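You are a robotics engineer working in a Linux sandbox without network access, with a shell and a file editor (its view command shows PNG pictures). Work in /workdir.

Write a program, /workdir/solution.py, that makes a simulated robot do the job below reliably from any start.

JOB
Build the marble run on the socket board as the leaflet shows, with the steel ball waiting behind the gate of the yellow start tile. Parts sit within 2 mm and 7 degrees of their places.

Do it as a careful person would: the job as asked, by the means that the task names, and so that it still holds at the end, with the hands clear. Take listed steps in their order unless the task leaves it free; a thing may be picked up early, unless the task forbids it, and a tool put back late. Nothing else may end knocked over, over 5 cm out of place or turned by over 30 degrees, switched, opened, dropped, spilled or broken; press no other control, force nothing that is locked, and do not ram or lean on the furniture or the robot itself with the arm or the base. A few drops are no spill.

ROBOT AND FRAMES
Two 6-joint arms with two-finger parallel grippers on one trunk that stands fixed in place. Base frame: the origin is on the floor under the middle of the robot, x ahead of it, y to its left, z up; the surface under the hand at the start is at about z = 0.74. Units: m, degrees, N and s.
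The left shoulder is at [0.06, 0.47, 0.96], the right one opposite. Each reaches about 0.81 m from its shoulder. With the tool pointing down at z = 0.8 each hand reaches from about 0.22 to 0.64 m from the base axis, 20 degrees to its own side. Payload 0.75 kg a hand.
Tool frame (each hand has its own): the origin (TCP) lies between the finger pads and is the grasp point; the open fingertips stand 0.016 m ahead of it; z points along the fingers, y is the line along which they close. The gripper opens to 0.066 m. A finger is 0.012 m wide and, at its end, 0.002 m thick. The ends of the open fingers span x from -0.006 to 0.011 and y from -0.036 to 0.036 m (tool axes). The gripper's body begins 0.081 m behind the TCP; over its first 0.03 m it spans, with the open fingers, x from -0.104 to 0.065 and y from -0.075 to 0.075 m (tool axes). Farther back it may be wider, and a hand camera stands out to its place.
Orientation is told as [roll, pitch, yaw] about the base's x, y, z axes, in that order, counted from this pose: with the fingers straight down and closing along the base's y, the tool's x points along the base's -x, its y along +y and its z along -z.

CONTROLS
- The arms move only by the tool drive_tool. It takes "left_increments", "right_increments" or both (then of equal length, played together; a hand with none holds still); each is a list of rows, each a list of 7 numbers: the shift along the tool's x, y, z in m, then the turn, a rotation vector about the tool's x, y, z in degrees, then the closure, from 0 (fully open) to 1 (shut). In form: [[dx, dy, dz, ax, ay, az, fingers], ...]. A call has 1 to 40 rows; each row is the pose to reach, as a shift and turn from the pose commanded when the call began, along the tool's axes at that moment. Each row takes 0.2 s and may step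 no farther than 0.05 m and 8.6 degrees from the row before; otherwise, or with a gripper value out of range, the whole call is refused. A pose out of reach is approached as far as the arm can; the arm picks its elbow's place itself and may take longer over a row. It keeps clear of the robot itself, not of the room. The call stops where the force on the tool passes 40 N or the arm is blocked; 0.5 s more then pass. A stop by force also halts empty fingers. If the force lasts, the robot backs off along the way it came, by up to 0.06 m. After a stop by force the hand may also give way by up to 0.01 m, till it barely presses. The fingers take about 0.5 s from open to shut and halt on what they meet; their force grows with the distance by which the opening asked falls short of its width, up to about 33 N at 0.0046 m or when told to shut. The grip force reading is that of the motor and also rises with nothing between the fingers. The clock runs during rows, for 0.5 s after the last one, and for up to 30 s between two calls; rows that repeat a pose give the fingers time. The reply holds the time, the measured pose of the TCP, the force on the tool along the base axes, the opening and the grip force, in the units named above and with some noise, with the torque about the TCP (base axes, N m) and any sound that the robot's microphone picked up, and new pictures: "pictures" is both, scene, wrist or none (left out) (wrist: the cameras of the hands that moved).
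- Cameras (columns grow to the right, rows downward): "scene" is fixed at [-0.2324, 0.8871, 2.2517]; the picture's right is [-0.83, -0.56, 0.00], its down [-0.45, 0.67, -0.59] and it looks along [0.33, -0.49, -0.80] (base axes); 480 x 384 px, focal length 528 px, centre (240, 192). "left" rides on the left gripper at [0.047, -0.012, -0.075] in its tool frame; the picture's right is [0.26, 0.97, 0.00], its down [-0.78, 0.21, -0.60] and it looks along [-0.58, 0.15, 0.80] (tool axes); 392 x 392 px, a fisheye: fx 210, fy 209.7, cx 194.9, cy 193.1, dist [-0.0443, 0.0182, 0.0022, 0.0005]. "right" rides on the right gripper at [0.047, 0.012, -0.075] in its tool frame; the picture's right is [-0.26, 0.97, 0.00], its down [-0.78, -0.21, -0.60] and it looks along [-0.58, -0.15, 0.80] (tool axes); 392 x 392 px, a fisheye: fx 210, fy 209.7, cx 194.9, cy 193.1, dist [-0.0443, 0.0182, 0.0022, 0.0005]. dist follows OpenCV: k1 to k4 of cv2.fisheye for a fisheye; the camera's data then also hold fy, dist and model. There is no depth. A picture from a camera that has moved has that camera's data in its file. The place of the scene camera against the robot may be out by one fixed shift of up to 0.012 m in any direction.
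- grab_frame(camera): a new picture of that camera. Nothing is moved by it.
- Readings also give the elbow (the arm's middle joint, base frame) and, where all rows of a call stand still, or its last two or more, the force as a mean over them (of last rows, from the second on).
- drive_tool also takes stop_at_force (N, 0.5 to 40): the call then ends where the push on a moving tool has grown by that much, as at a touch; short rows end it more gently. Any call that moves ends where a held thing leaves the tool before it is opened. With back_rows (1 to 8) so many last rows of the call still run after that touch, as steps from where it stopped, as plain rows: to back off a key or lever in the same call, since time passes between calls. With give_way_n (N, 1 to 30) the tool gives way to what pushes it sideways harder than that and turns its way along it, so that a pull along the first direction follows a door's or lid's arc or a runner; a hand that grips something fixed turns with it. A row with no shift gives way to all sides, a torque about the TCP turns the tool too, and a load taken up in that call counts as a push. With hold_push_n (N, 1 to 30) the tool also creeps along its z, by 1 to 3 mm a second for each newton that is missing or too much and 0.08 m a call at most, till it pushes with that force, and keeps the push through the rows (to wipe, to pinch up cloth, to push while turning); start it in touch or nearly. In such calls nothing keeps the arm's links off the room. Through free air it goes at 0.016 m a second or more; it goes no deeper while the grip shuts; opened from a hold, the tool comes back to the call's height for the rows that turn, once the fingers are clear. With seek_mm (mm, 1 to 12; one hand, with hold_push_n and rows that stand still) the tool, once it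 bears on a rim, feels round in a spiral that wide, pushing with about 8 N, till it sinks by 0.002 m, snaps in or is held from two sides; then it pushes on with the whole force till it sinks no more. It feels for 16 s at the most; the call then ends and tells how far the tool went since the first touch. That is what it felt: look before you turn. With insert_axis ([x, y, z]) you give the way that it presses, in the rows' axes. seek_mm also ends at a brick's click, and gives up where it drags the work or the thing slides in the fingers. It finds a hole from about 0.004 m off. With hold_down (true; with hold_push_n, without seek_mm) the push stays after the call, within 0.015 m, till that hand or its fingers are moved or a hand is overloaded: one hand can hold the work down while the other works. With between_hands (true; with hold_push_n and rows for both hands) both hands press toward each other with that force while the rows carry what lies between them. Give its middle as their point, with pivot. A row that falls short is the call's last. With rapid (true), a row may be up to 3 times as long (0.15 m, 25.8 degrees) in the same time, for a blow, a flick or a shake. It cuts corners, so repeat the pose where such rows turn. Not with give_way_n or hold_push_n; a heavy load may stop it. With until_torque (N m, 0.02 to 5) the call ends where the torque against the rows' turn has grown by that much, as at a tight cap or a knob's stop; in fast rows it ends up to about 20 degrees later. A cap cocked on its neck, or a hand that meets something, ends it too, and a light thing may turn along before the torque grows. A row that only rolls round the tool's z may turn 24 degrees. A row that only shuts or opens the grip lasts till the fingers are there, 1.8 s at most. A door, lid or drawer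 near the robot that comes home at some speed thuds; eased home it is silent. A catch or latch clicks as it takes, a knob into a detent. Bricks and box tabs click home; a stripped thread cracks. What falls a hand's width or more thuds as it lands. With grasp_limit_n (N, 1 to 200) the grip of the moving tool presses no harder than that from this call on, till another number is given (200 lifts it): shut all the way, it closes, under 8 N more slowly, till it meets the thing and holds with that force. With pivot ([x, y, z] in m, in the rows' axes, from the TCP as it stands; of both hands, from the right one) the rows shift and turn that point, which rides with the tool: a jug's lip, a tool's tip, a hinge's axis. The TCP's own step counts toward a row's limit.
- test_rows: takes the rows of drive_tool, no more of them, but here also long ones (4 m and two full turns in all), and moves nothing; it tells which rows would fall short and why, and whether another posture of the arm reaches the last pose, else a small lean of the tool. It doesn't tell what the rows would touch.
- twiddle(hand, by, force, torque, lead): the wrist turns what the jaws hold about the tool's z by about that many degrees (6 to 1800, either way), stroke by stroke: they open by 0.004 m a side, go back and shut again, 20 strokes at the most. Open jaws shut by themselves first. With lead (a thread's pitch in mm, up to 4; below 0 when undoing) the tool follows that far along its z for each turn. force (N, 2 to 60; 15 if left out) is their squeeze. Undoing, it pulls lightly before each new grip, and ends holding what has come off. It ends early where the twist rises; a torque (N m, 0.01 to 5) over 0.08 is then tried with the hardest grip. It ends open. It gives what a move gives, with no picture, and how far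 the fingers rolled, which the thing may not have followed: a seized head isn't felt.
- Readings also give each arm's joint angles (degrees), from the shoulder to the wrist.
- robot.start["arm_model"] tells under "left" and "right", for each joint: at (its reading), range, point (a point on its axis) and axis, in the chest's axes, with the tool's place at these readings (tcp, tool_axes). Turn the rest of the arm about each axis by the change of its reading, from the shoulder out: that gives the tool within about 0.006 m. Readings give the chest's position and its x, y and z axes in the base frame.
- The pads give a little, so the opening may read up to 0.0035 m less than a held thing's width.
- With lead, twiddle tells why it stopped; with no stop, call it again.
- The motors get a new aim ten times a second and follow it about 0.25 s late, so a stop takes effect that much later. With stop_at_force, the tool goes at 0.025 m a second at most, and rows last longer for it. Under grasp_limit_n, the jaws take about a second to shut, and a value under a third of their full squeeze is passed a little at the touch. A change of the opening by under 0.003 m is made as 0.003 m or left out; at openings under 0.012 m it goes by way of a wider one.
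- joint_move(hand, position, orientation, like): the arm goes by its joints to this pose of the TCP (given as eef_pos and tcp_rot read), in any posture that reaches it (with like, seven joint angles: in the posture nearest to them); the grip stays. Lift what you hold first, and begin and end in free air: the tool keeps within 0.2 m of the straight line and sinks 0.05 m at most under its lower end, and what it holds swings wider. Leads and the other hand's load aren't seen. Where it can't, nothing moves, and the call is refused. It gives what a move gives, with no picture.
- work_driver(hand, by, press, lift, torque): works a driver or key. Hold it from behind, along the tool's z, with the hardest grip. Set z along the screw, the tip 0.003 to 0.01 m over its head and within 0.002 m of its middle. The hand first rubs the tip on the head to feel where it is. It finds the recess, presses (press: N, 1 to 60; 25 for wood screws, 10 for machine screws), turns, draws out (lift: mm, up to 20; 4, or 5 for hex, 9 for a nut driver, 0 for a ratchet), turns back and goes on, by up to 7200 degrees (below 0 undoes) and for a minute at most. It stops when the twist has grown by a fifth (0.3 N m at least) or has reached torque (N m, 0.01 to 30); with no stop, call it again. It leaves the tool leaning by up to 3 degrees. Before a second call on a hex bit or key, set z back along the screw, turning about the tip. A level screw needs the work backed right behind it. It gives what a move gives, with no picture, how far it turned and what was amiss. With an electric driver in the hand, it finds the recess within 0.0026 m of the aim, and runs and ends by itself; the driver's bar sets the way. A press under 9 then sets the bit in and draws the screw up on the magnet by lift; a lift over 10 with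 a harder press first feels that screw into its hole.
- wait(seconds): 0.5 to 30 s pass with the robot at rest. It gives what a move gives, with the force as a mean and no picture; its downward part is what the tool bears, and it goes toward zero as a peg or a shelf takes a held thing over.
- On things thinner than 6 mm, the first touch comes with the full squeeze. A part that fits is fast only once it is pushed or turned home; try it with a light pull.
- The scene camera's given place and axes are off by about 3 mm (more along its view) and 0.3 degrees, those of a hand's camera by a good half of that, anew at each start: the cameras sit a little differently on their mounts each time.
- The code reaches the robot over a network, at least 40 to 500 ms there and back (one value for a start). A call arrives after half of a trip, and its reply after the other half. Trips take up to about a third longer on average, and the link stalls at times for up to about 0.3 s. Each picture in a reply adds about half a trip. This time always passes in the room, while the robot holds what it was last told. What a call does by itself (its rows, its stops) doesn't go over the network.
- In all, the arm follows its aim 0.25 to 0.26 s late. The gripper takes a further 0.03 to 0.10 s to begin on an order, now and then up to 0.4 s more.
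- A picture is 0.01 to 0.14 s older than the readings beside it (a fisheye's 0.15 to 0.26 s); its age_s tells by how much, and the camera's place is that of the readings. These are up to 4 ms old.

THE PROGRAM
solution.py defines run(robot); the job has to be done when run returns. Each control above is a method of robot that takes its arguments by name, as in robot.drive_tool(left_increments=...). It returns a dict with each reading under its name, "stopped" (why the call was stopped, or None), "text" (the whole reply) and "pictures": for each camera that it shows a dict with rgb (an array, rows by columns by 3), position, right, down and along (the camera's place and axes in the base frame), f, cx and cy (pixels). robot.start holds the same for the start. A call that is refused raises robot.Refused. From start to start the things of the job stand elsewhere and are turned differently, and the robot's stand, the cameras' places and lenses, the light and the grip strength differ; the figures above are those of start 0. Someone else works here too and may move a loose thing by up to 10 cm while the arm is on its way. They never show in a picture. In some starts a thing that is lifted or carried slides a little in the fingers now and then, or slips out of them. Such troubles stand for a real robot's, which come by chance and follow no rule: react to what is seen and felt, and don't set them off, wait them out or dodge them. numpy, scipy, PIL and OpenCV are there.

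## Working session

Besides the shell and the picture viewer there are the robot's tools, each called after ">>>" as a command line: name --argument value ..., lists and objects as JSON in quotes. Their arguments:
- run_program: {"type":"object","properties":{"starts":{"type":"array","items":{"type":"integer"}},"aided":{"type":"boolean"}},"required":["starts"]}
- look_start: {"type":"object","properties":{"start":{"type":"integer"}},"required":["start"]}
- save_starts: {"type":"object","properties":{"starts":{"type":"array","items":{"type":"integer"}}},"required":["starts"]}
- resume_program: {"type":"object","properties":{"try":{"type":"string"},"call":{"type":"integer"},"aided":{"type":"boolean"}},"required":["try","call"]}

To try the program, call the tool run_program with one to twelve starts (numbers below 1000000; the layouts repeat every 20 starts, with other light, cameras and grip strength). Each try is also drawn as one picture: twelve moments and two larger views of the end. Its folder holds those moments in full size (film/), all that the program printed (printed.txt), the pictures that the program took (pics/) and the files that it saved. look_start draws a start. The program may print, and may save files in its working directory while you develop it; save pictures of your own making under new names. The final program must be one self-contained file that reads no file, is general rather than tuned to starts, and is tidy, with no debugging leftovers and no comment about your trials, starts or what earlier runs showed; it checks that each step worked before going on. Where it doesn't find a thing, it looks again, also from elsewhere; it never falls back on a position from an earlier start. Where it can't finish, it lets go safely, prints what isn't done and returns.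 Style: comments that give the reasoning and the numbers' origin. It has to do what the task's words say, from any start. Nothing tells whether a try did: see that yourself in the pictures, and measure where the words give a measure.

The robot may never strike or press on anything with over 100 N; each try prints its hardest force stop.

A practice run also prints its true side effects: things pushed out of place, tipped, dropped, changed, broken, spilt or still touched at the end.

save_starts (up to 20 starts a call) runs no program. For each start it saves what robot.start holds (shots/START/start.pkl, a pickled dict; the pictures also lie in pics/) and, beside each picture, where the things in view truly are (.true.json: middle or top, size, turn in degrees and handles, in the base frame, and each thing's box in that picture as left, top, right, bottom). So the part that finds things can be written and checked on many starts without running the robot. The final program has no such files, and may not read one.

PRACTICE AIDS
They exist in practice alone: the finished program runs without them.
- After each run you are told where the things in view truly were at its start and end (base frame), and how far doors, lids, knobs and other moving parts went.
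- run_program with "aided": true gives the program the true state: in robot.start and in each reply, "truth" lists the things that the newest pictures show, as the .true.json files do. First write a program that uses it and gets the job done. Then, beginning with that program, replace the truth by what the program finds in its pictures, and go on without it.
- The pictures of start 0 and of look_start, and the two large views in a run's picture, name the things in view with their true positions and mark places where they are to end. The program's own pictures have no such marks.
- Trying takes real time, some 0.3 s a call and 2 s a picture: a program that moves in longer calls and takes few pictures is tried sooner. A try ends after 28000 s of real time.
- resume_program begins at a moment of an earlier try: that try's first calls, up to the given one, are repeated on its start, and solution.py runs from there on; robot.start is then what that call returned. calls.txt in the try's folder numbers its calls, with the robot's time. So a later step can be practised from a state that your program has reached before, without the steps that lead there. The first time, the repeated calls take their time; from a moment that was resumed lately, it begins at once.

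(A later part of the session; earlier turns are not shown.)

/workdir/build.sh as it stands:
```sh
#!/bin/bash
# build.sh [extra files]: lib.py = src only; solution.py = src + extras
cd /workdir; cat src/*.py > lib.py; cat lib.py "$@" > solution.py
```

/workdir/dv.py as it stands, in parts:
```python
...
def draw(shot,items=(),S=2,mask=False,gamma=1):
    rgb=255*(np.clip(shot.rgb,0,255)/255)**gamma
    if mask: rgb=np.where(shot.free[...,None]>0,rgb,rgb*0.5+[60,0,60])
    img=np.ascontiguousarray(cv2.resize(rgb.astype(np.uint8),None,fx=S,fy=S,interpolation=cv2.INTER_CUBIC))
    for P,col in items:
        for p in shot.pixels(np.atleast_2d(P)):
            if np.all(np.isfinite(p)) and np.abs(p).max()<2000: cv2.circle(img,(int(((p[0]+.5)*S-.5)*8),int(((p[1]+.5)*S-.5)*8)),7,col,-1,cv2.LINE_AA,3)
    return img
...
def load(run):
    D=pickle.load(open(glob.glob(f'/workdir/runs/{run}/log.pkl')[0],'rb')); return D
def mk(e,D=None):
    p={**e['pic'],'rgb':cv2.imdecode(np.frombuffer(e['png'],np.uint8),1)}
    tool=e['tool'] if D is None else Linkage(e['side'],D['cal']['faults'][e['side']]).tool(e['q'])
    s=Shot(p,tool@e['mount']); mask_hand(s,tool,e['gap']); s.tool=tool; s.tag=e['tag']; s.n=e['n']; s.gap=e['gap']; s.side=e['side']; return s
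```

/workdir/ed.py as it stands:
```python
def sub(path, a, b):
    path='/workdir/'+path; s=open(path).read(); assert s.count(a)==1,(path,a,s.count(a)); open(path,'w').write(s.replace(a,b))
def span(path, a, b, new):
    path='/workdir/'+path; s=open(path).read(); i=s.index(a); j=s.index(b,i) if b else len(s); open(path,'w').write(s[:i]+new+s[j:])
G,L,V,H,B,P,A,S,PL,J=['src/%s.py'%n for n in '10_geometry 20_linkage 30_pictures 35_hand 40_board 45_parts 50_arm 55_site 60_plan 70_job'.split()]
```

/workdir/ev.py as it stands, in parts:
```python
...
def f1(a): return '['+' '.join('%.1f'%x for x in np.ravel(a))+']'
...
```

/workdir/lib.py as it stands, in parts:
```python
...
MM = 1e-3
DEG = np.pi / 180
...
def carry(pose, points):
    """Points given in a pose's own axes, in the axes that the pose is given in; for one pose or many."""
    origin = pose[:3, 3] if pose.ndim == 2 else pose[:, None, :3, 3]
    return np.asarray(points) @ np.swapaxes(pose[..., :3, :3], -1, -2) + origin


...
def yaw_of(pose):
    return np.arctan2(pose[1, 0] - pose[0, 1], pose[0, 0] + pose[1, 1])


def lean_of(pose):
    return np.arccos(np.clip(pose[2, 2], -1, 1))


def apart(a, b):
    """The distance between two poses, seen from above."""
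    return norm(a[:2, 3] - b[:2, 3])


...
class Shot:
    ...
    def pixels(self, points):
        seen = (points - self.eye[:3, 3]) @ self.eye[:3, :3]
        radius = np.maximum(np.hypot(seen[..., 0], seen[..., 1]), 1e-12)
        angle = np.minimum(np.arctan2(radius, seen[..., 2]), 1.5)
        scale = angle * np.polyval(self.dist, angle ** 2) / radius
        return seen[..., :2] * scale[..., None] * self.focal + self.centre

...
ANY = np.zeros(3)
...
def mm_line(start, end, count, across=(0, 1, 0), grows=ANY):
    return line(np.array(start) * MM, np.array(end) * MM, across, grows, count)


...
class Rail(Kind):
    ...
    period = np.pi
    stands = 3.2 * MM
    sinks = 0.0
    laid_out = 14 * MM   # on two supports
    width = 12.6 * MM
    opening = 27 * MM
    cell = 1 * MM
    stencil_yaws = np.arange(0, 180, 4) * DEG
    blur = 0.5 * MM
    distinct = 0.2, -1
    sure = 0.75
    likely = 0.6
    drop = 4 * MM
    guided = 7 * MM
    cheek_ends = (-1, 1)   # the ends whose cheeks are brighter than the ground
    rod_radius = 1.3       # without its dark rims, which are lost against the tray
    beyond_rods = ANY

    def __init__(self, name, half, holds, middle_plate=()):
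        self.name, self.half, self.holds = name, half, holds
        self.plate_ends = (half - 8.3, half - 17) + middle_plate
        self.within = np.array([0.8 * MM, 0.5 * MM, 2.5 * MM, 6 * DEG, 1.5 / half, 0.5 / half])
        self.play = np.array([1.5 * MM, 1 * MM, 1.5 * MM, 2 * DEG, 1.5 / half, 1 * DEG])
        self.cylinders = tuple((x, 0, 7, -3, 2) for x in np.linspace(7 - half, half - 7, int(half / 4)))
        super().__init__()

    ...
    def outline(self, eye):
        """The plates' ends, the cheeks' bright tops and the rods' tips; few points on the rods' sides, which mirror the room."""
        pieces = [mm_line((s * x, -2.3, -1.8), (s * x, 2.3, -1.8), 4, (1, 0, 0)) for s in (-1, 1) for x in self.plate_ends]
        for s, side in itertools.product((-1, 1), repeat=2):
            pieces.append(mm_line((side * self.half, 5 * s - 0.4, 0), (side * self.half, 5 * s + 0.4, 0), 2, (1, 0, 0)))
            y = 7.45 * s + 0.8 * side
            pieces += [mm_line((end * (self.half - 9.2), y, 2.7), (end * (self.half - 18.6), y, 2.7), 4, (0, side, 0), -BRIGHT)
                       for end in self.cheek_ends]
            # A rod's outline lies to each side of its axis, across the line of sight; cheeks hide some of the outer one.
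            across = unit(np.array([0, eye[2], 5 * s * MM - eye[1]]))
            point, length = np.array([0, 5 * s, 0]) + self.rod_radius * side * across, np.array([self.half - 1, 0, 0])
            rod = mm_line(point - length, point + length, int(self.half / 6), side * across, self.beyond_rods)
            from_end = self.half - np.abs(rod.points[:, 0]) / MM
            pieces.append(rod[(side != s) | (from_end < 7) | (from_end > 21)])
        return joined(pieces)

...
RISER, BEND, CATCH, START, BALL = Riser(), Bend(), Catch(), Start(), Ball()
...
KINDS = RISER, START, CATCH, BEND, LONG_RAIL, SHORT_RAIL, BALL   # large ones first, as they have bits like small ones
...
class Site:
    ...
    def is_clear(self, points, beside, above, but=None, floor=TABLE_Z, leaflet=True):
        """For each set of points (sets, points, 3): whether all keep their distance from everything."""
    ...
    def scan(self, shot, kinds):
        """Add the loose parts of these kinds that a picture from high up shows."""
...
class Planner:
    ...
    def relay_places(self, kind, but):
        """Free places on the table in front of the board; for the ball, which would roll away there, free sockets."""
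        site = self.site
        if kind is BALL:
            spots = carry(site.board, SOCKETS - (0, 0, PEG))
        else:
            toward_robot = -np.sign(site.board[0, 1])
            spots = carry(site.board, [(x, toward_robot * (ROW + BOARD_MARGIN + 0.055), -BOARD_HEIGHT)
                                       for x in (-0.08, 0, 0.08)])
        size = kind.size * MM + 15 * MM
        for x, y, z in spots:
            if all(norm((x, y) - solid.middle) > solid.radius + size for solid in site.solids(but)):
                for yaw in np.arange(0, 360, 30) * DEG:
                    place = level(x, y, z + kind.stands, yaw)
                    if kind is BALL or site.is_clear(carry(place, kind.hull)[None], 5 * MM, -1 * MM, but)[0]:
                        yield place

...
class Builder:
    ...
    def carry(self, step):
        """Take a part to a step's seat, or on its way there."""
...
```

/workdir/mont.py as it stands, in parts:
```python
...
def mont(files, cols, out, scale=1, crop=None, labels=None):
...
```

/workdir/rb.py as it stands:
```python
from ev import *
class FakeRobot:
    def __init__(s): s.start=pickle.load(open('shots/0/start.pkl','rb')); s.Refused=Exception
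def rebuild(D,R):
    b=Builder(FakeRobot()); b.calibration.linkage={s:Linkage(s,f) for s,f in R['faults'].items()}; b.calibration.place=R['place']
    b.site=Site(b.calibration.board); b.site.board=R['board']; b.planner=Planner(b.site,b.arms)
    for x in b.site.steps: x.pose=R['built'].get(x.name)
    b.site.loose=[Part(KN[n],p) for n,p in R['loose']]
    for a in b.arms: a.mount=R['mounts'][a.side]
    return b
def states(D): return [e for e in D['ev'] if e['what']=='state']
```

```bash
cd /workdir && export OMP_NUM_THREADS=1 OPENBLAS_NUM_THREADS=1; cat t29.py; (timeout 560 python3 t42.py old,old3 approach,pick,put_down > o1.txt & timeout 560 python3 t42.py ADany3,mid3 approach,pick,put_down > o2.txt; wait); cat o1.txt o2.txt
```

```text
# where the fingers were as they shut, against the plan
from rb import *
for r in sys.argv[2:]:
    D=load(r); leg=None
    for e in D['ev']:
        if e['what']=='approach': leg=e
        if e['what']=='set_gap' and e['asked']==0 and e['phase']=='pick' and sys.argv[1] in e['step']:
            want=leg['pose']@leg['grip']@PINCH
            print(r[:11],e['step'][-8:],gdesc(leg),'pinch off (tool axes)',f1(st(inv(want)@e['tool']@PINCH)),'z %.1f part z %.1f gap %.1f'%((e['tool']@PINCH-want)[2,3]*1e3,leg['pose'][2,3]*1e3,e['gap']*1e3))
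old approach 86 share pct [0.67 0.76 0.78 0.82 0.87] pass 59 |miss| p90 [1.26 1.94 1.73 1.37 0.94 0.8 ]
old pick 70 share pct [0.7  0.71 0.75 0.79 0.83] pass 65 |miss| p90 [0.41 0.27 0.86 1.83 1.1  0.38]
old put_down 21 share pct [0.65 0.68 0.71 0.78 0.79] pass 21 |miss| p90 [0.27 0.26 0.25 0.92 0.23 0.26]
old3 approach 86 share pct [0.7  0.76 0.79 0.84 0.88] pass 60 |miss| p90 [1.2  2.06 1.81 0.37 0.81 0.78]
old3 pick 70 share pct [0.72 0.75 0.78 0.81 0.85] pass 68 |miss| p90 [0.43 0.27 0.98 2.19 0.87 0.33]
old3 put_down 21 share pct [0.7  0.71 0.76 0.81 0.86] pass 20 |miss| p90 [0.22 0.24 0.25 1.26 0.25 0.21]
ADany3 approach 86 share pct [0.59 0.76 0.79 0.84 0.88] pass 59 |miss| p90 [1.2  2.06 1.81 0.38 0.81 0.78]
ADany3 pick 70 share pct [0.72 0.75 0.78 0.81 0.85] pass 68 |miss| p90 [0.43 0.27 0.98 2.19 0.87 0.33]
ADany3 put_down 21 share pct [0.7  0.71 0.76 0.81 0.86] pass 20 |miss| p90 [0.22 0.24 0.25 1.26 0.25 0.21]
mid3 approach 86 share pct [0.69 0.75 0.78 0.83 0.88] pass 59 |miss| p90 [1.21 1.85 1.81 0.38 0.75 0.73]
mid3 pick 70 share pct [0.71 0.75 0.78 0.82 0.86] pass 65 |miss| p90 [0.43 0.24 0.95 2.46 0.8  0.32]
mid3 put_down 21 share pct [0.69 0.7  0.76 0.81 0.86] pass 21 |miss| p90 [0.22 0.18 0.28 0.89 0.24 0.32]
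```

```bash
cd /workdir && export OMP_NUM_THREADS=1 OPENBLAS_NUM_THREADS=1; python3 - <<'E'
from ed import *
sub(P,'''    rod_radius = 1.3       # without its dark rims, which are lost against the tray
    beyond_rods = ANY
''','')
sub(P,'''            point, length = np.array([0, 5 * s, 0]) + self.rod_radius * side * across, np.array([self.half - 1, 0, 0])
            rod = mm_line(point - length, point + length, int(self.half / 6), side * across, self.beyond_rods)
''','''            point, length = np.array([0, 5 * s, 0]) + 1.45 * side * across, np.array([self.half - 1, 0, 0])
            rod = mm_line(point - length, point + length, int(self.half / 6), across)
''')
sub(P,'    blur = 0.5 * MM\n','    blur = 0.3 * MM\n')
E
./build.sh dev.py; cat > t43.py <<'E'
# replay the scans of the tiles' tray
from rb import *
for r in sorted(glob.glob(f'runs/{sys.argv[1]}*/log.pkl')):
    D=pickle.load(open(r,'rb')); b=None; out=[]
    for e in D['ev']:
        if e['what']=='state': b=rebuild(D,e); step=e['step']
        if e['what']=='scan' and 'riser' not in step:
            b.site.scan(mk(D['shots'][e['shot']]),[k for k in KINDS if k is not RISER])
            old=[(n,p) for n,p in e['loose'] if 'riser' not in n]; new=[(p.kind.name,p.pose) for p in b.site.loose if p.kind is not RISER]
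            same=lambda a,L:any(a[0]==c[0] and apart(a[1],c[1])<0.006 for c in L)
            out.append('#%d:%d'%(e['shot'],len(old))+''.join(' -%s%s'%(a[0][:5],f1(a[1][:3,3]*1e3)) for a in old if not same(a,new))+''.join(' +%s%s'%(a[0][:5],f1(a[1][:3,3]*1e3)) for a in new if not same(a,old)))
    print(r[5:-8],' '.join(out),flush=True)
E
(timeout 560 python3 t43.py 02[45] > o1.txt & timeout 560 python3 t43.py 02[678] > o2.txt; wait); cat o1.txt o2.txt | cut -c1-600
```

```text
024_start104 #0:0 #1:0 #2:0 #3:0 #4:0 #5:0 #6:0 #7:0 #8:0 #9:0 #10:0 #11:0 #12:0 #13:0 #14:0 #15:0 #16:0 #17:0 #18:0 #19:0 #20:0 #21:0 #22:0 #23:0 #24:0 #25:0 #33:0 #34:0 #35:0 #36:0 #37:0 #38:0 #39:0 #40:0 #41:1
025_start112 #57:5 #58:7 #72:5 #73:5 #74:5 #75:5 #76:6 #109:1 #110:1 #111:2 #123:1 #129:1
025_start113 #61:7 #62:8
025_start115 #65:6 #66:8
025_start116 #61:6 #62:7 #69:6 #70:6 #71:6 #72:6 #73:6 #74:7
025_start117 #62:7 #63:8 #98:3 #99:4 #106:3 #107:4
025_start118 #60:7 #61:8 #98:3 #104:3 #110:3
026_start121 #61:6 #62:7 #97:2 #98:2 #99:3
026_start122 #64:5 #65:7 #80:5 #81:5 #82:5 #83:5 #84:6
026_start123 #64:5 #65:7 #83:5 #84:5 #85:5 #86:5 #87:6
026_start124 #63:6 #64:8
026_start126 #79:7 #80:8
026_start130 #72:5 #73:7 #88:6
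026_start134 #69:7 #70:8 #104:2 #105:4 #112:2 #113:4
026_start138 #56:7 #57:8 #79:4 #80:5
027_start134 
028_start134 #12:3 #13:4
```

>>> run_program --starts '[140,145,147,149,159,142,154,141]'

```text
start 140: the program ran to its end; ended at 815 s after 528 calls; force stops 0; side effects: none; picture: runs/029_start140/film.png
truly, at the start (base frame, m): socket board middle [0.489, 0.025, 0.748], turned -94.0 degrees; teal riser middle [0.352, 0.409, 0.75], turned -83.0 degrees; teal riser middle [0.352, 0.321, 0.75], turned -101.0 degrees; teal riser middle [0.424, 0.409, 0.75], turned -70.0 degrees; teal riser middle [0.424, 0.321, 0.75], turned -87.0 degrees; teal riser middle [0.496, 0.409, 0.75], turned -106.0 degrees; teal riser middle [0.496, 0.321, 0.75], turned -78.0 degrees; teal riser middle [0.591, 0.423, 0.751], turned -98.0 degrees; teal riser middle [0.565, 0.341, 0.75], turned 95.0 degrees; yellow start tile middle [0.347, -0.361, 0.754], turned -13.0 degrees; white bend tile middle [0.436, -0.25, 0.751], turned 77.0 degrees; white bend tile middle [0.445, -0.357, 0.751], turned 12.0 degrees; orange catch tile middle [0.342, -0.254, 0.751], turned -123.0 degrees; short track rail middle [0.504, -0.249, 0.754], turned -88.0 degrees; long track rail middle [0.552, -0.299, 0.754], turned -88.0 degrees; short track rail middle [0.508, -0.353, 0.754], turned -88.0 degrees
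truly, at the end (base frame, m): socket board middle [0.489, 0.025, 0.748], turned -94.0 degrees; teal riser middle [0.548, 0.111, 0.77], turned -95.0 degrees; teal riser middle [0.534, -0.068, 0.76], turned 85.0 degrees; teal riser middle [0.548, 0.111, 0.76], turned 26.0 degrees; yellow start tile middle [0.449, 0.179, 0.803], turned -35.0 degrees; white bend tile middle [0.534, -0.068, 0.77], turned 26.0 degrees; white bend tile middle [0.548, 0.111, 0.79], turned 86.0 degrees; orange catch tile middle [0.426, -0.12, 0.76], turned -154.0 degrees; short track rail middle [0.48, -0.094, 0.766], turned 25.0 degrees; long track rail middle [0.541, 0.021, 0.781], turned 85.0 degrees; short track rail middle [0.498, 0.145, 0.796], turned -35.0 degrees; steel ball middle [0.441, 0.184, 0.812], turned 57.0 degrees; tile tray middle [0.44, -0.304, 0.746], turned -88.0 degrees; riser tray middle [0.46, 0.365, 0.744], turned -90.0 degrees; shirt basket middle [0.715, -0.555, 0.785], turned 180.0 degrees; yellow t-shirt middle [0.724, -0.558, 0.776], its own corners (two of the hem, then the upper outer ends) [[0.72, -0.479, 0.745], [0.728, -0.551, 0.745], [0.626, -0.607, 0.745], [0.801, -0.503, 0.745]], the middle of its top edge [0.701, -0.642, 0.749], 20% lying open
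Trouble: the left arm was stopped: stopped in row 1 (left hand): the held thing left the tool; the commanded pose is now the measured one
Trouble: the steel ball is no longer where it was seen
clock 815 calls 528 shots 139

start 145: the program ran to its end; ended at 721 s after 499 calls; force stops 0; side effects: none; picture: runs/029_start145/film.png
truly, at the start (base frame, m): socket board middle [0.442, 0.001, 0.748], turned -101.0 degrees; teal riser middle [0.302, 0.359, 0.75], turned -83.0 degrees; teal riser middle [0.302, 0.271, 0.75], turned -101.0 degrees; teal riser middle [0.374, 0.359, 0.75], turned -70.0 degrees; teal riser middle [0.374, 0.271, 0.75], turned -87.0 degrees; teal riser middle [0.446, 0.359, 0.75], turned -106.0 degrees; teal riser middle [0.446, 0.271, 0.75], turned -78.0 degrees; teal riser middle [0.518, 0.359, 0.75], turned -95.0 degrees; teal riser middle [0.518, 0.271, 0.75], turned -66.0 degrees; yellow start tile middle [0.295, -0.386, 0.754], turned -17.0 degrees; white bend tile middle [0.392, -0.281, 0.751], turned 73.0 degrees; white bend tile middle [0.393, -0.389, 0.751], turned 8.0 degrees; orange catch tile middle [0.298, -0.278, 0.751], turned -127.0 degrees; short track rail middle [0.46, -0.285, 0.754], turned -92.0 degrees; long track rail middle [0.504, -0.338, 0.754], turned -92.0 degrees; short track rail middle [0.457, -0.389, 0.754], turned -92.0 degrees
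truly, at the end (base frame, m): socket board middle [0.442, 0.001, 0.748], turned -101.0 degrees; teal riser middle [0.42, 0.158, 0.76], turned 139.0 degrees; teal riser middle [0.42, 0.158, 0.78], turned -161.0 degrees; teal riser middle [0.42, 0.158, 0.77], turned -161.0 degrees; teal riser middle [0.476, -0.097, 0.76], turned 139.0 degrees; teal riser middle [0.511, 0.079, 0.76], turned -101.0 degrees; teal riser middle [0.511, 0.08, 0.77], turned -101.0 degrees; yellow start tile middle [0.419, 0.158, 0.803], turned -40.0 degrees; white bend tile middle [0.476, -0.097, 0.77], turned 18.0 degrees; white bend tile middle [0.511, 0.079, 0.79], turned 81.0 degrees; orange catch tile middle [0.362, -0.136, 0.76], turned -160.0 degrees; short track rail middle [0.466, 0.118, 0.796], turned 139.0 degrees; long track rail middle [0.494, -0.009, 0.781], turned 78.0 degrees; short track rail middle [0.419, -0.116, 0.766], turned 19.0 degrees; steel ball middle [0.413, 0.164, 0.812], turned -21.0 degrees; tile tray middle [0.393, -0.334, 0.746], turned -92.0 degrees
truly, parts that move: blue release key slides from 0 (shut) to 5 (open) mm: -0 at the start, -0 to -0 on the way, -0 at the end
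clock 721 calls 499 shots 131

start 147: the program ran to its end; ended at 796 s after 513 calls; force stops 0; side effects: none; picture: runs/029_start147/film.png
truly, at the start (base frame, m): socket board middle [0.505, 0.029, 0.748], turned -93.0 degrees; teal riser middle [0.352, 0.409, 0.75], turned -83.0 degrees; teal riser middle [0.352, 0.321, 0.75], turned -101.0 degrees; teal riser middle [0.424, 0.409, 0.75], turned -70.0 degrees; teal riser middle [0.424, 0.321, 0.75], turned -87.0 degrees; teal riser middle [0.496, 0.409, 0.75], turned -106.0 degrees; teal riser middle [0.496, 0.321, 0.75], turned -78.0 degrees; teal riser middle [0.561, 0.432, 0.75], turned 1.0 degrees; teal riser middle [0.568, 0.321, 0.75], turned -66.0 degrees; yellow start tile middle [0.342, -0.344, 0.754], turned -18.0 degrees; white bend tile middle [0.442, -0.242, 0.751], turned 72.0 degrees; white bend tile middle [0.44, -0.35, 0.751], turned 7.0 degrees; orange catch tile middle [0.348, -0.236, 0.751], turned -128.0 degrees; short track rail middle [0.51, -0.248, 0.754], turned -93.0 degrees; long track rail middle [0.553, -0.302, 0.754], turned -93.0 degrees; short track rail middle [0.504, -0.351, 0.754], turned -93.0 degrees
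truly, at the end (base frame, m): socket board middle [0.505, 0.029, 0.748], turned -93.0 degrees; teal riser middle [0.462, 0.182, 0.76], turned -153.0 degrees; teal riser middle [0.462, 0.183, 0.79], turned 146.0 degrees; teal riser middle [0.462, 0.182, 0.78], turned -94.0 degrees; teal riser middle [0.562, 0.115, 0.76], turned -153.0 degrees; teal riser middle [0.462, 0.182, 0.77], turned -93.0 degrees; yellow start tile middle [0.462, 0.183, 0.803], turned -34.0 degrees; white bend tile middle [0.551, -0.064, 0.77], turned 26.0 degrees; white bend tile middle [0.561, 0.115, 0.79], turned 87.0 degrees; orange catch tile middle [0.443, -0.118, 0.76], turned -153.0 degrees; short track rail middle [0.511, 0.149, 0.796], turned -34.0 degrees; long track rail middle [0.557, 0.027, 0.781], turned 87.0 degrees; short track rail middle [0.497, -0.091, 0.766], turned 27.0 degrees; tile tray middle [0.44, -0.296, 0.746], turned -93.0 degrees; riser tray middle [0.46, 0.365, 0.744], turned -90.0 degrees; black plug middle [0.56, 0.838, 0.746], turned -180.0 degrees
truly, parts that move: teal mailer left front ear turns from 90 (shut) to 0 (open) degrees: -0 at the start, -0 to -0 on the way, -0 at the end; blue release key slides from 0 (shut) to 5 (open) mm: -0 at the start, -0 to -0 on the way, -0 at the end
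Trouble: the white bend tile is no longer where it was seen
Trouble: no arm can take the white bend tile to its place
clock 796 calls 513 shots 141

start 149: the program ran to its end; ended at 741 s after 470 calls; force stops 0; side effects: none; picture: runs/029_start149/film.png
truly, at the start (base frame, m): socket board middle [0.455, -0.029, 0.748], turned -89.0 degrees; teal riser middle [0.302, 0.359, 0.75], turned -83.0 degrees; teal riser middle [0.302, 0.271, 0.75], turned -101.0 degrees; teal riser middle [0.374, 0.359, 0.75], turned -70.0 degrees; teal riser middle [0.374, 0.271, 0.75], turned -87.0 degrees; teal riser middle [0.446, 0.359, 0.75], turned -106.0 degrees; teal riser middle [0.446, 0.271, 0.75], turned -78.0 degrees; teal riser middle [0.531, 0.345, 0.75], turned -123.0 degrees; teal riser middle [0.525, 0.238, 0.751], turned -30.0 degrees; yellow start tile middle [0.3, -0.401, 0.754], turned -15.0 degrees; white bend tile middle [0.393, -0.292, 0.751], turned 75.0 degrees; white bend tile middle [0.398, -0.4, 0.751], turned 10.0 degrees; orange catch tile middle [0.299, -0.293, 0.751], turned -125.0 degrees; short track rail middle [0.461, -0.294, 0.754], turned -90.0 degrees; long track rail middle [0.508, -0.346, 0.754], turned -90.0 degrees; short track rail middle [0.462, -0.398, 0.754], turned -90.0 degrees
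truly, at the end (base frame, m): socket board middle [0.455, -0.029, 0.748], turned -89.0 degrees; teal riser middle [0.402, 0.12, 0.77], turned 150.0 degrees; teal riser middle [0.402, 0.12, 0.76], turned -150.0 degrees; teal riser middle [0.509, -0.119, 0.76], turned -89.0 degrees; teal riser middle [0.506, 0.062, 0.76], turned -150.0 degrees; teal riser middle [0.506, 0.062, 0.77], turned -30.0 degrees; yellow start tile middle [0.402, 0.121, 0.803], turned -30.0 degrees; white bend tile middle [0.509, -0.119, 0.77], turned 32.0 degrees; white bend tile middle [0.506, 0.062, 0.79], turned 89.0 degrees; orange catch tile middle [0.405, -0.18, 0.76], turned -149.0 degrees; short track rail middle [0.454, 0.091, 0.796], turned 151.0 degrees; long track rail middle [0.506, -0.028, 0.781], turned -89.0 degrees; short track rail middle [0.457, -0.149, 0.766], turned -150.0 degrees; steel ball middle [0.394, 0.126, 0.812], turned 62.0 degrees; tile tray middle [0.395, -0.346, 0.746], turned -90.0 degrees; black plug middle [0.51, 0.788, 0.746], turned -180.0 degrees
truly, parts that move: blue release key slides from 0 (shut) to 5 (open) mm: -0 at the start, -0 to -0 on the way, -0 at the end
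clock 741 calls 470 shots 129

start 159: the program ran to its end; ended at 865 s after 509 calls; force stops 0; side effects: none; picture: runs/029_start159/film.png
truly, at the start (base frame, m): socket board middle [0.461, 0.024, 0.748], turned -92.0 degrees; teal riser middle [0.302, 0.409, 0.75], turned -83.0 degrees; teal riser middle [0.302, 0.321, 0.75], turned -101.0 degrees; teal riser middle [0.374, 0.409, 0.75], turned -70.0 degrees; teal riser middle [0.374, 0.321, 0.75], turned -87.0 degrees; teal riser middle [0.446, 0.409, 0.75], turned -106.0 degrees; teal riser middle [0.446, 0.321, 0.75], turned -78.0 degrees; teal riser middle [0.518, 0.409, 0.75], turned -95.0 degrees; teal riser middle [0.539, 0.297, 0.751], turned 122.0 degrees; yellow start tile middle [0.312, -0.35, 0.754], turned -16.0 degrees; white bend tile middle [0.408, -0.244, 0.751], turned 74.0 degrees; white bend tile middle [0.41, -0.352, 0.751], turned 9.0 degrees; orange catch tile middle [0.314, -0.242, 0.751], turned -126.0 degrees; short track rail middle [0.476, -0.247, 0.754], turned -91.0 degrees; long track rail middle [0.521, -0.299, 0.754], turned -91.0 degrees; short track rail middle [0.474, -0.351, 0.754], turned -91.0 degrees
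truly, at the end (base frame, m): socket board middle [0.461, 0.024, 0.748], turned -92.0 degrees; teal riser middle [0.413, 0.176, 0.79], turned -152.0 degrees; teal riser middle [0.414, 0.176, 0.78], turned 148.0 degrees; teal riser middle [0.414, 0.175, 0.76], turned -152.0 degrees; teal riser middle [0.516, 0.112, 0.76], turned -152.0 degrees; teal riser middle [0.516, 0.112, 0.77], turned -152.0 degrees; teal riser middle [0.414, 0.175, 0.77], turned 28.0 degrees; yellow start tile middle [0.413, 0.175, 0.803], turned -32.0 degrees; white bend tile middle [0.51, -0.068, 0.77], turned 29.0 degrees; white bend tile middle [0.515, 0.112, 0.79], turned 87.0 degrees; orange catch tile middle [0.405, -0.125, 0.76], turned -152.0 degrees; short track rail middle [0.457, -0.097, 0.766], turned 28.0 degrees; long track rail middle [0.513, 0.022, 0.781], turned 89.0 degrees; short track rail middle [0.465, 0.144, 0.796], turned -32.0 degrees; tile tray middle [0.408, -0.299, 0.746], turned -91.0 degrees; riser tray middle [0.41, 0.365, 0.744], turned -90.0 degrees
truly, parts that move: blue release key slides from 0 (shut) to 5 (open) mm: -0 at the start, -0 to -0 on the way, -0 at the end
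Trouble: the right arm was stopped: stopped in row 12 (right hand): the held thing left the tool; the commanded pose is now the measured one
clock 865 calls 509 shots 140

start 142: the program ran to its end; ended at 775 s after 522 calls; force stops 0; side effects: none; picture: runs/029_start142/film.png
truly, at the start (base frame, m): socket board middle [0.556, 0.005, 0.748], turned -87.0 degrees; teal riser middle [0.402, 0.359, 0.75], turned -83.0 degrees; teal riser middle [0.4, 0.243, 0.751], turned 28.0 degrees; teal riser middle [0.474, 0.359, 0.75], turned -70.0 degrees; teal riser middle [0.471, 0.287, 0.75], turned 87.0 degrees; teal riser middle [0.546, 0.359, 0.75], turned -106.0 degrees; teal riser middle [0.546, 0.271, 0.75], turned -78.0 degrees; teal riser middle [0.618, 0.359, 0.75], turned -95.0 degrees; teal riser middle [0.618, 0.271, 0.75], turned -66.0 degrees; yellow start tile middle [0.391, -0.407, 0.754], turned -13.0 degrees; white bend tile middle [0.481, -0.296, 0.751], turned 77.0 degrees; white bend tile middle [0.489, -0.404, 0.751], turned 12.0 degrees; orange catch tile middle [0.388, -0.299, 0.751], turned -123.0 degrees; short track rail middle [0.549, -0.296, 0.754], turned -88.0 degrees; long track rail middle [0.597, -0.346, 0.754], turned -88.0 degrees; short track rail middle [0.553, -0.4, 0.754], turned -88.0 degrees
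truly, at the end (base frame, m): socket board middle [0.556, 0.005, 0.748], turned -87.0 degrees; teal riser middle [0.603, 0.097, 0.76], turned -27.0 degrees; teal riser middle [0.496, 0.152, 0.76], turned -147.0 degrees; teal riser middle [0.495, 0.151, 0.78], turned -88.0 degrees; teal riser middle [0.612, -0.082, 0.76], turned -27.0 degrees; teal riser middle [0.495, 0.151, 0.77], turned -147.0 degrees; teal riser middle [0.604, 0.097, 0.77], turned -87.0 degrees; yellow start tile middle [0.496, 0.151, 0.803], turned -26.0 degrees; white bend tile middle [0.612, -0.082, 0.77], turned 33.0 degrees; white bend tile middle [0.604, 0.097, 0.79], turned 94.0 degrees; orange catch tile middle [0.512, -0.148, 0.76], turned -147.0 degrees; short track rail middle [0.563, -0.115, 0.766], turned 33.0 degrees; long track rail middle [0.608, 0.008, 0.781], turned 92.0 degrees; short track rail middle [0.551, 0.124, 0.796], turned -26.0 degrees; tile tray middle [0.485, -0.35, 0.746], turned -88.0 degrees; riser tray middle [0.51, 0.315, 0.744], turned -90.0 degrees
truly, parts that move: blue release key slides from 0 (shut) to 5 (open) mm: -0 at the start, -0 to -0 on the way, -0 at the end
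Trouble: the left arm was stopped: stopped in row 16 (left hand): the held thing left the tool; the commanded pose is now the measured one
clock 775 calls 522 shots 147

start 154: the program ran to its end; ended at 751 s after 466 calls; force stops 0; side effects: none; picture: runs/029_start154/film.png
truly, at the start (base frame, m): socket board middle [0.548, 0.007, 0.748], turned -86.0 degrees; teal riser middle [0.402, 0.359, 0.75], turned -83.0 degrees; teal riser middle [0.404, 0.287, 0.75], turned 22.0 degrees; teal riser middle [0.474, 0.359, 0.75], turned -70.0 degrees; teal riser middle [0.474, 0.271, 0.75], turned -87.0 degrees; teal riser middle [0.546, 0.359, 0.75], turned -106.0 degrees; teal riser middle [0.546, 0.271, 0.75], turned -78.0 degrees; teal riser middle [0.618, 0.359, 0.75], turned -95.0 degrees; teal riser middle [0.618, 0.271, 0.75], turned -66.0 degrees; yellow start tile middle [0.408, -0.381, 0.754], turned -17.0 degrees; white bend tile middle [0.506, -0.276, 0.751], turned 73.0 degrees; white bend tile middle [0.506, -0.384, 0.751], turned 8.0 degrees; orange catch tile middle [0.412, -0.273, 0.751], turned -127.0 degrees; short track rail middle [0.573, -0.281, 0.754], turned -92.0 degrees; long track rail middle [0.618, -0.334, 0.754], turned -92.0 degrees; short track rail middle [0.57, -0.384, 0.754], turned -92.0 degrees
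truly, at the end (base frame, m): socket board middle [0.548, 0.007, 0.748], turned -86.0 degrees; teal riser middle [0.487, 0.154, 0.77], turned -27.0 degrees; teal riser middle [0.594, 0.1, 0.76], turned -146.0 degrees; teal riser middle [0.487, 0.154, 0.78], turned 152.0 degrees; teal riser middle [0.605, -0.08, 0.76], turned -86.0 degrees; teal riser middle [0.595, 0.1, 0.77], turned -86.0 degrees; yellow start tile middle [0.487, 0.154, 0.803], turned -27.0 degrees; white bend tile middle [0.605, -0.08, 0.77], turned 34.0 degrees; white bend tile middle [0.595, 0.1, 0.79], turned 94.0 degrees; orange catch tile middle [0.505, -0.146, 0.76], turned -147.0 degrees; short track rail middle [0.554, -0.114, 0.767], turned -147.0 degrees; long track rail middle [0.6, 0.01, 0.781], turned -87.0 degrees; short track rail middle [0.542, 0.127, 0.796], turned -27.0 degrees; steel ball middle [0.479, 0.158, 0.812], turned 70.0 degrees; tile tray middle [0.507, -0.331, 0.746], turned -92.0 degrees; riser tray middle [0.51, 0.315, 0.744], turned -90.0 degrees
clock 751 calls 466 shots 126

start 141: the program ran to its end; ended at 819 s after 538 calls; force stops 0; side effects: none; picture: runs/029_start141/film.png
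truly, at the start (base frame, m): socket board middle [0.541, -0.012, 0.748], turned -91.0 degrees; teal riser middle [0.402, 0.359, 0.75], turned -83.0 degrees; teal riser middle [0.402, 0.271, 0.75], turned -101.0 degrees; teal riser middle [0.474, 0.359, 0.75], turned -70.0 degrees; teal riser middle [0.474, 0.271, 0.75], turned -87.0 degrees; teal riser middle [0.546, 0.359, 0.75], turned -106.0 degrees; teal riser middle [0.543, 0.243, 0.751], turned -103.0 degrees; teal riser middle [0.641, 0.386, 0.752], turned -174.0 degrees; teal riser middle [0.618, 0.243, 0.751], turned 11.0 degrees; yellow start tile middle [0.398, -0.389, 0.754], turned -13.0 degrees; white bend tile middle [0.489, -0.278, 0.751], turned 77.0 degrees; white bend tile middle [0.496, -0.386, 0.751], turned 12.0 degrees; orange catch tile middle [0.395, -0.281, 0.751], turned -123.0 degrees; short track rail middle [0.557, -0.278, 0.754], turned -88.0 degrees; long track rail middle [0.605, -0.329, 0.754], turned -88.0 degrees; short track rail middle [0.56, -0.382, 0.754], turned -88.0 degrees
truly, at the end (base frame, m): socket board middle [0.541, -0.012, 0.748], turned -91.0 degrees; teal riser middle [0.595, 0.077, 0.77], turned -152.0 degrees; teal riser middle [0.595, 0.077, 0.76], turned -32.0 degrees; yellow start tile middle [0.49, 0.139, 0.803], turned -32.0 degrees; white bend tile middle [0.591, -0.103, 0.77], turned 32.0 degrees; white bend tile middle [0.596, 0.076, 0.79], turned 89.0 degrees; orange catch tile middle [0.487, -0.162, 0.76], turned -151.0 degrees; short track rail middle [0.544, 0.108, 0.796], turned -30.0 degrees; long track rail middle [0.593, -0.013, 0.781], turned -92.0 degrees; short track rail middle [0.539, -0.133, 0.766], turned -152.0 degrees; steel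 ball middle [0.483, 0.144, 0.812], turned 145.0 degrees; tile tray middle [0.492, -0.332, 0.746], turned -88.0 degrees; riser tray middle [0.51, 0.315, 0.744], turned -90.0 degrees
truly, parts that move: blue release key slides from 0 (shut) to 5 (open) mm: -0 at the start, -0 to -0 on the way, -0 at the end
clock 819 calls 538 shots 143
```

```bash
cd /workdir; export OMP_NUM_THREADS=1 OPENBLAS_NUM_THREADS=1; python3 ev.py 029; cat > t44.py <<'E'
# last ball check of each run
from ev import *
ims=[]
for r in sorted(sum([glob.glob(f'runs/{p}*') for p in sys.argv[1].split(',')],[])):
    D=load(r[5:]); L=[e for e in D['ev'] if e['what']=='locate' and e['kind']=='steel ball' and e['phase']=='check']
    if not L: continue
    s=mk(D['shots'][L[-1]['shot']]); c=s.pixels(L[-1]['fit'][0][:3,3][None])[0]; x,y=np.clip(c,70,322).astype(int)
    im=np.ascontiguousarray(draw(s,[],2)[2*y-110:2*y+110,2*x-110:2*x+110]); cv2.putText(im,r.split('start')[1],(3,16),0,0.6,(255,0,0),2); ims.append(im)
mont(ims,7,'v/a.png')
E
python3 t44.py 026,029
```

```text
029_start140 r1/3:L0R15... r1/2:L15.. r2/2:L15.. r3/2:L15.. r1/1:L0.. r2/1:L0.T recover162: r3/1:L0.. r4/1:L0... bend/3:R15...... bend/2:R0L15.. catch/4:R0... start/1:R0L10.. rail23:R26.. rail34:R7.. rail12:R10L6.. ball:TR25L0 recover434: str3:-0.2 str2:+0.7 str4:+0.4 str1:-0.3 final:
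029_start141 r1/2:L30.. r2/2:L31.... r3/2:L30.. r1/3:L0R25.... r1/1:L0... r2/1:L0... r3/1:L0..... r4/1:L0.... bend/2:R5L30.. bend/3:R25.. start/1:R5L10.. catch/4:R0.. rail23:R20.... rail12:R10L40... rail34:R2.. ball:R15L30X[nan nan nan nan nan nan] str2:-0.1 str3:+2.6 str1:-0.9 str4:-0.4 final:
029_start142 r1/3:L0TL0R30.. recover56: r1/2:L25.. r2/2:L25.. r3/2:L25... r1/1:L0.. r2/1:L0.. r3/1:L0... r4/1:L0.. bend/3:R30.. bend/2:R10L25..... catch/4:R0... start/1:R10L10... rail23:R16.. rail34:R8.. rail12:R18L38..X[0.0 0.6 2.9 -0.2 1.3 -0.0] ball:R30L20 str3:+0.2 str2:+0.4 str4:-0.5 str1:+0.7 final:
029_start145 r1/2:L10... r2/2:L10... r3/2:L10.. r1/3:L0R0.... r1/1:L0.. r2/1:L0.. r3/1:L0... r4/1:L5... bend/2:R0L10.... bend/3:R0... start/1:R10L0.. catch/4:R0.. rail23:R14... rail12:R6L4... rail34:R0.. ball:R45 str2:+2.4 str3:-1.0 str1:+0.6 str4:+1.2 final:
029_start147 r1/3:L0R20.. r1/2:L15.. r2/2:L15.. r3/2:L15.. r1/1:L0.. r2/1:L0.. r3/1:L0.. r4/1:L0... bend/3:TR20.. recover208: bend/2:TR0L15.. recover246: catch/4:R0... start/1:R0L10.. rail23:R24.. rail34:R0.. rail12:R14L8.. ball:R15L15 str3:-0.9 str2:+0.1 str4:+0.0 str1:-0.8 final:
029_start149 r1/2:L15... r2/2:L15.. r3/2:L15.. r1/3:L5R5.. r1/1:L0.. r2/1:L0.. r3/1:L0.. r4/1:L5.. bend/2:R0L15.... bend/3:R10... start/1:R0L0.. catch/4:R0.. rail23:R10.. rail12:R10L6.. rail34:R0.. ball:R35 str2:-1.1 str3:+0.9 str1:-0.9 str4:+0.6 final:
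029_start154 r1/3:L0R30.. r1/2:L25.. r2/2:L25.. r3/2:L25.. r1/1:L0.. r2/1:L0.. r3/1:L0.. r4/1:L0... bend/3:R30.. bend/2:R10L25... catch/4:R0.. start/1:R10L10.. rail23:R22... rail34:R6.. rail12:R16L38.. ball:R30L20 str3:+0.0 str2:+0.2 str4:-0.4 str1:-0.4 final:
029_start159 r1/3:L0R15TR15.. recover68:X[nan nan nan nan nan nan]X[nan nan nan nan nan nan]X[nan nan nan nan nan nan] r1/2:L10... r2/2:L10... r3/2:L10... r1/1:L0.. r2/1:L4.. r3/1:L0.. r4/1:L0.. bend/3:R15... bend/2:R0L10.. catch/4:R0.. start/1:R0L0.. rail23:R24.. rail34:R4.. rail12:R6L0... ball:R10L10 str3:+0.5 str2:-0.7 str4:-0.4 str1:-0.0 final:
```

View /workdir/v/a.png

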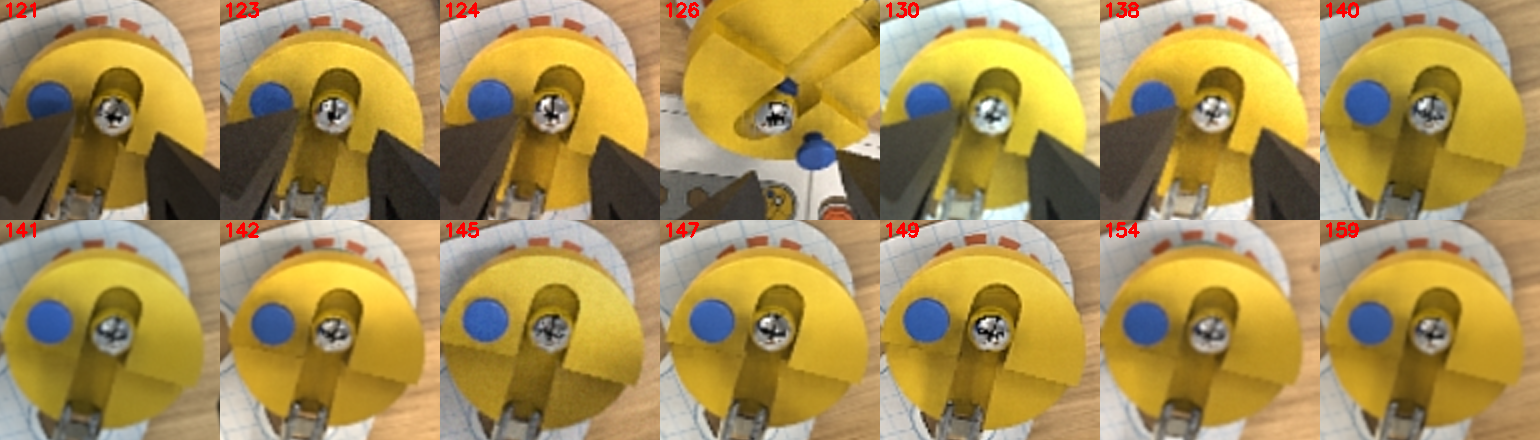

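```bash
cd /workdir && export OMP_NUM_THREADS=1 OPENBLAS_NUM_THREADS=1; python3 - <<'E'
from rb import *
for r in ('029_start140','029_start142','029_start159','029_start147','026_start138'):
    D=load(r); R=states(D)[0]
    for i,e in enumerate(D['ev']):
        if e['what']=='trouble':
            n,name,tag,k,o=D['log'][e['n']-3 if 'left the' in e['text'] else e['n']-1]; side='left' if 'left arm' in e['text'] else 'right'
            print(r,e['n'],e['step'],e['phase'],e['text'][:60],'tcp',o.get(side+'_eef_pos'),'gap',o.get(side+'_finger_gap'),o.get('text','')[-150:] if 0 else '')
            prev=[x for x in D['ev'][:i] if x['what']=='state'][-1]; nxt=[x for x in D['ev'][i:] if x['what']=='approach'][:1]
            if nxt: print('    next part at',f1(nxt[0]['pose'][:3,3]*1e3),'lean %.1f'%(lean_of(nxt[0]['pose'])/DEG),'board',f1(prev['board'][:3,3]*1e3))
E
python3 ev.py 029_start147 'bend|recover' | sed 's/#[0-9]* trac [^;]*;//g; s/B [0-9/]*;//g' | cut -c1-500; python3 - <<'E'
from rb import *
D=load('029_start147')
for e in D['ev']:
    if e['what'] in('scan','state') and 190<e['n']<275: print(e['n'],e['what'],e['shot'],[(n[:6],f1(p[:3,3]*1e3),int(yaw_of(p)/DEG)) for n,p in e['loose'] if 'tile' in n or 'ball' in n])
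E
```

```text
029_start140 162 riser 2 of tower 1 insert the left arm was stopped: stopped in row 1 (left hand): the  tcp [0.4454, 0.1762, 0.806] gap 0.0 
    next part at [420.5 409.5 747.3] lean 0.0 board [486.7 25.8 757.2]
029_start140 434 the ball behind the gate approach the steel ball is no longer where it was seen tcp None gap None 
    next part at [393.9 -306.4 758.4] lean 0.0 board [486.0 25.9 757.1]
029_start142 56 riser 1 of tower 3 put_down the left arm was stopped: stopped in row 16 (left hand): the tcp [0.442, 0.1356, 0.7959] gap 0.0 
    next part at [543.8 360.9 748.3] lean 0.0 board [557.3 6.4 757.1]
029_start159 68 riser 1 of tower 3 insert the right arm was stopped: stopped in row 12 (right hand): t tcp [0.5096, -0.0665, 0.8014] gap 0.0 
    next part at [469.8 -49.8 759.2] lean 0.0 board [463.5 25.1 756.2]
029_start147 208 the white bend tile of tower 3 approach the white bend tile is no longer where it was seen tcp None gap None 
    next part at [449.1 -271.3 746.6] lean 0.0 board [506.8 30.4 755.8]
029_start147 246 the white bend tile of tower 2 approach no arm can take the white bend tile to its place tcp None gap None 
    next part at [443.3 -348.5 747.1] lean 0.0 board [505.8 30.2 754.8]
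026_start138 258 the white bend tile of tower 2 insert the left arm was stopped: stopped in row 25 (left hand): the tcp [0.484, 0.1836, 0.8272] gap 0.0 
    next part at [317.2 -299.7 747.6] lean 0.0 board [446.3 81.1 756.6]

== the white bend tile of tower 3 t=274: #62 appr 19/86 [2.6 -0.3 1.2 2.0 -1.7 1.8]; TROUBLE(n=208) the white bend tile is no longer where it was seen; 
== recover208 t=302:   #64 chec 101/102 [-0.8 0.1 -0.1 -0.1 0.3 -0.3]; CHECK True [-0.8 0.1 -0.1 -0.1 0.3 -0.3]  #65 chec 92/102 [0.2 -0.1 -0.0 0.0 -0.2 -0.7]; CHECK True [0.2 -0.1 -0.0 0.0 -0.2 -0.7]  #66 chec 93/102 [0.2 0.1 0.1 0.2 -0.0 2.0]; CHECK True [0.2 0.1 0.1 0.2 -0.0 2.0] 
== the white bend tile of tower 3 t=329: #69 appr 87/87 [0.1 -0.7 -1.2 0.1 0.4 0.3]; 
  LEG R20 final c1.5 n=231; LU1; #70 pick 73/77 [0.4 0.2 0.3 0.8 0.1 -0.4]; gap 57.9 held[0.2 0.1 0.4 0.6 0.2 0.1]
   #71 inse 73/78 [0.0 -0.0 -0.3 -0.2 0.0 -0.1];  LU1; #72 inse 75/77 [-0.1 -0.0 0.0 0.0 -0.2 0.0];   #73 chec 85/87 [-0.4 0.5 0.6 0.0 -0.3 0.3]; CHECK True [-0.4 0.5 0.6 0.0 -0.3 0.3] 
== the white bend tile of tower 2 t=365: TROUBLE(n=246) no arm can take the white bend tile to its place; 
== recover246 t=366:   #75 chec 83/86 [-0.4 0.4 0.5 -0.1 -0.5 0.1]; CHECK True [-0.4 0.4 0.5 -0.1 -0.5 0.1]  #76 chec 102/102 [-0.8 0.1 -0.1 -0.3 0.1 -0.2]; CHECK True [-0.8 0.1 -0.1 -0.3 0.1 -0.2]  #77 chec 92/102 [0.2 -0.2 0.1 -0.2 -0.3 -0.3]; CHECK True [0.2 -0.2 0.1 -0.2 -0.3 -0.3] 
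== the white bend tile of tower 2 t=388: #80 appr 72/72 [1.0 -0.2 -0.9 0.5 -0.1 0.1]; 
  LEG R0 relay c5.6 n=269; #81 pick 64/64 [0.3 -0.0 -0.1 -0.0 0.3 -0.0]; gap 58.2 held[0.3 -0.0 -0.4 -0.0 0.2 0.1]
   #82 put_ 65/65 [0.1 -0.1 -0.2 -0.4 0.4 -0.0]; #83 appr 83/83 [0.3 0.3 0.6 -0.1 0.1 0.2]; 
  LEG L15 final c0.6 n=285; #84 pick 72/73 [0.1 -0.0 -0.2 -0.9 -0.3 0.0]; gap 58.2 held[0.2 0.0 0.3 -0.8 -0.2 -0.0]
   #85 inse 65/73 [0.2 0.1 0.0 0.9 -0.4 0.1];  LU2; #86 inse 65/73 [0.1 -0.3 -0.1 -0.6 0.0 0.1];   #87 chec 81/83 [0.4 0.9 0.9 0.7 -0.2 -0.2]; CHECK True [0.4 0.9 0.9 0.7 -0.2 -0.2]
199 state 59 []
204 scan 60 [('yellow', '[346.3 -342.2 747.6]', -18), ('orange', '[352.3 -234.8 746.5]', -128), ('white ', '[443.0 -347.7 748.1]', 6), ('white ', '[445.3 -240.5 748.0]', 71), ('steel ', '[399.5 -291.6 757.0]', 0)]
206 scan 61 [('yellow', '[346.3 -342.2 747.6]', -18), ('orange', '[352.3 -234.8 746.5]', -128), ('white ', '[443.0 -347.7 748.1]', 6), ('white ', '[445.3 -240.5 748.0]', 71), ('steel ', '[399.5 -291.6 757.0]', 0)]
224 state 66 []
227 scan 67 [('yellow', '[345.9 -342.9 747.7]', -18), ('white ', '[442.7 -348.5 747.8]', 6), ('white ', '[448.4 -271.2 747.8]', 74), ('steel ', '[399.4 -292.5 757.0]', 0)]
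229 scan 68 [('yellow', '[345.9 -342.9 747.7]', -18), ('white ', '[442.7 -348.5 747.8]', 6), ('white ', '[448.4 -271.2 747.8]', 74), ('steel ', '[399.4 -292.5 757.0]', 0)]
246 state 73 [('yellow', '[345.9 -342.9 747.7]', -18), ('white ', '[442.7 -348.5 747.8]', 6), ('steel ', '[399.4 -292.5 757.0]', 0)]
260 state 77 []
265 scan 78 [('yellow', '[345.7 -343.0 747.5]', -18), ('white ', '[442.3 -348.4 748.0]', 6), ('steel ', '[399.0 -292.5 757.0]', 0)]
267 scan 79 [('yellow', '[345.7 -343.0 747.5]', -18), ('white ', '[442.3 -348.4 748.0]', 6), ('steel ', '[399.0 -292.5 757.0]', 0)]
```

```bash
cd /workdir && export OMP_NUM_THREADS=1 OPENBLAS_NUM_THREADS=1; python3 - <<'E'
from ed import *
sub(S if 0 else PL,'''site.is_clear(carry(place, kind.hull)[None], 5 * MM, -1 * MM, but)[0]:''','''site.is_clear(carry(place, kind.hull)[None], 5 * MM, 0, but, floor=-np.inf)[0]:''')
E
./build.sh dev.py; python3 - <<'E'
from rb import *
ims=[]
for r,ks in (('029_start147',(60,67)),('026_start122',(64,)),('026_start123',(64,)),('025_start116',(61,)),('026_start130',(72,))):
  D=load(r)
  for k in ks:
    print(r,k,[(e['kind'][:6],e['fit'][2],e['fit'][3],f1(e['fit'][0][:3,3]*1e3)) for e in D['ev'] if e['shot']==k and e['what']=='locate' and 'tile' in e['kind']][:9])
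    im=draw(mk(D['shots'][k]),[],1,mask=True); cv2.putText(im,r[-3:]+':%d'%k,(3,16),0,0.6,(255,0,0),2); ims.append(im)
mont(ims,3,'v/a.png')
E
```

```text
029_start147 60 [('yellow', 84, 85, '[346.3 -342.2 747.6]'), ('orange', 52, 52, '[352.4 -234.7 746.3]'), ('orange', 53, 53, '[352.3 -234.8 746.5]'), ('white ', 87, 88, '[443.0 -347.7 748.1]'), ('white ', 89, 89, '[445.3 -240.5 748.0]')]
029_start147 67 [('yellow', 83, 84, '[345.9 -342.9 747.7]'), ('orange', 49, 49, '[351.9 -235.6 746.3]'), ('orange', 49, 49, '[352.0 -235.3 745.6]'), ('white ', 87, 88, '[442.7 -348.5 747.8]'), ('white ', 91, 92, '[448.4 -271.2 747.8]')]
026_start122 64 [('yellow', 96, 97, '[396.4 -406.5 747.4]'), ('orange', 56, 56, '[391.8 -299.2 747.4]'), ('orange', 56, 56, '[392.1 -299.0 747.3]'), ('white ', 75, 80, '[484.3 -295.2 748.7]'), ('white ', 96, 96, '[493.4 -402.0 747.9]')]
026_start123 64 [('yellow', 97, 98, '[393.8 -299.2 748.3]'), ('orange', 52, 52, '[390.5 -192.0 747.7]'), ('orange', 38, 38, '[390.6 -191.8 747.5]'), ('white ', 96, 96, '[490.9 -296.5 747.9]'), ('white ', 69, 70, '[483.3 -189.3 748.6]')]
025_start116 61 [('yellow', 86, 91, '[293.7 -302.3 747.3]'), ('white ', 68, 68, '[376.2 -187.1 748.3]'), ('white ', 83, 85, '[395.8 -313.0 748.4]')]
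026_start130 72 [('yellow', 82, 84, '[372.7 -331.7 748.9]'), ('orange', 44, 44, '[372.2 -224.6 747.3]'), ('orange', 39, 39, '[372.3 -224.5 746.9]'), ('white ', 83, 87, '[469.1 -331.2 750.0]'), ('white ', 82, 87, '[465.1 -224.5 749.0]')]
```

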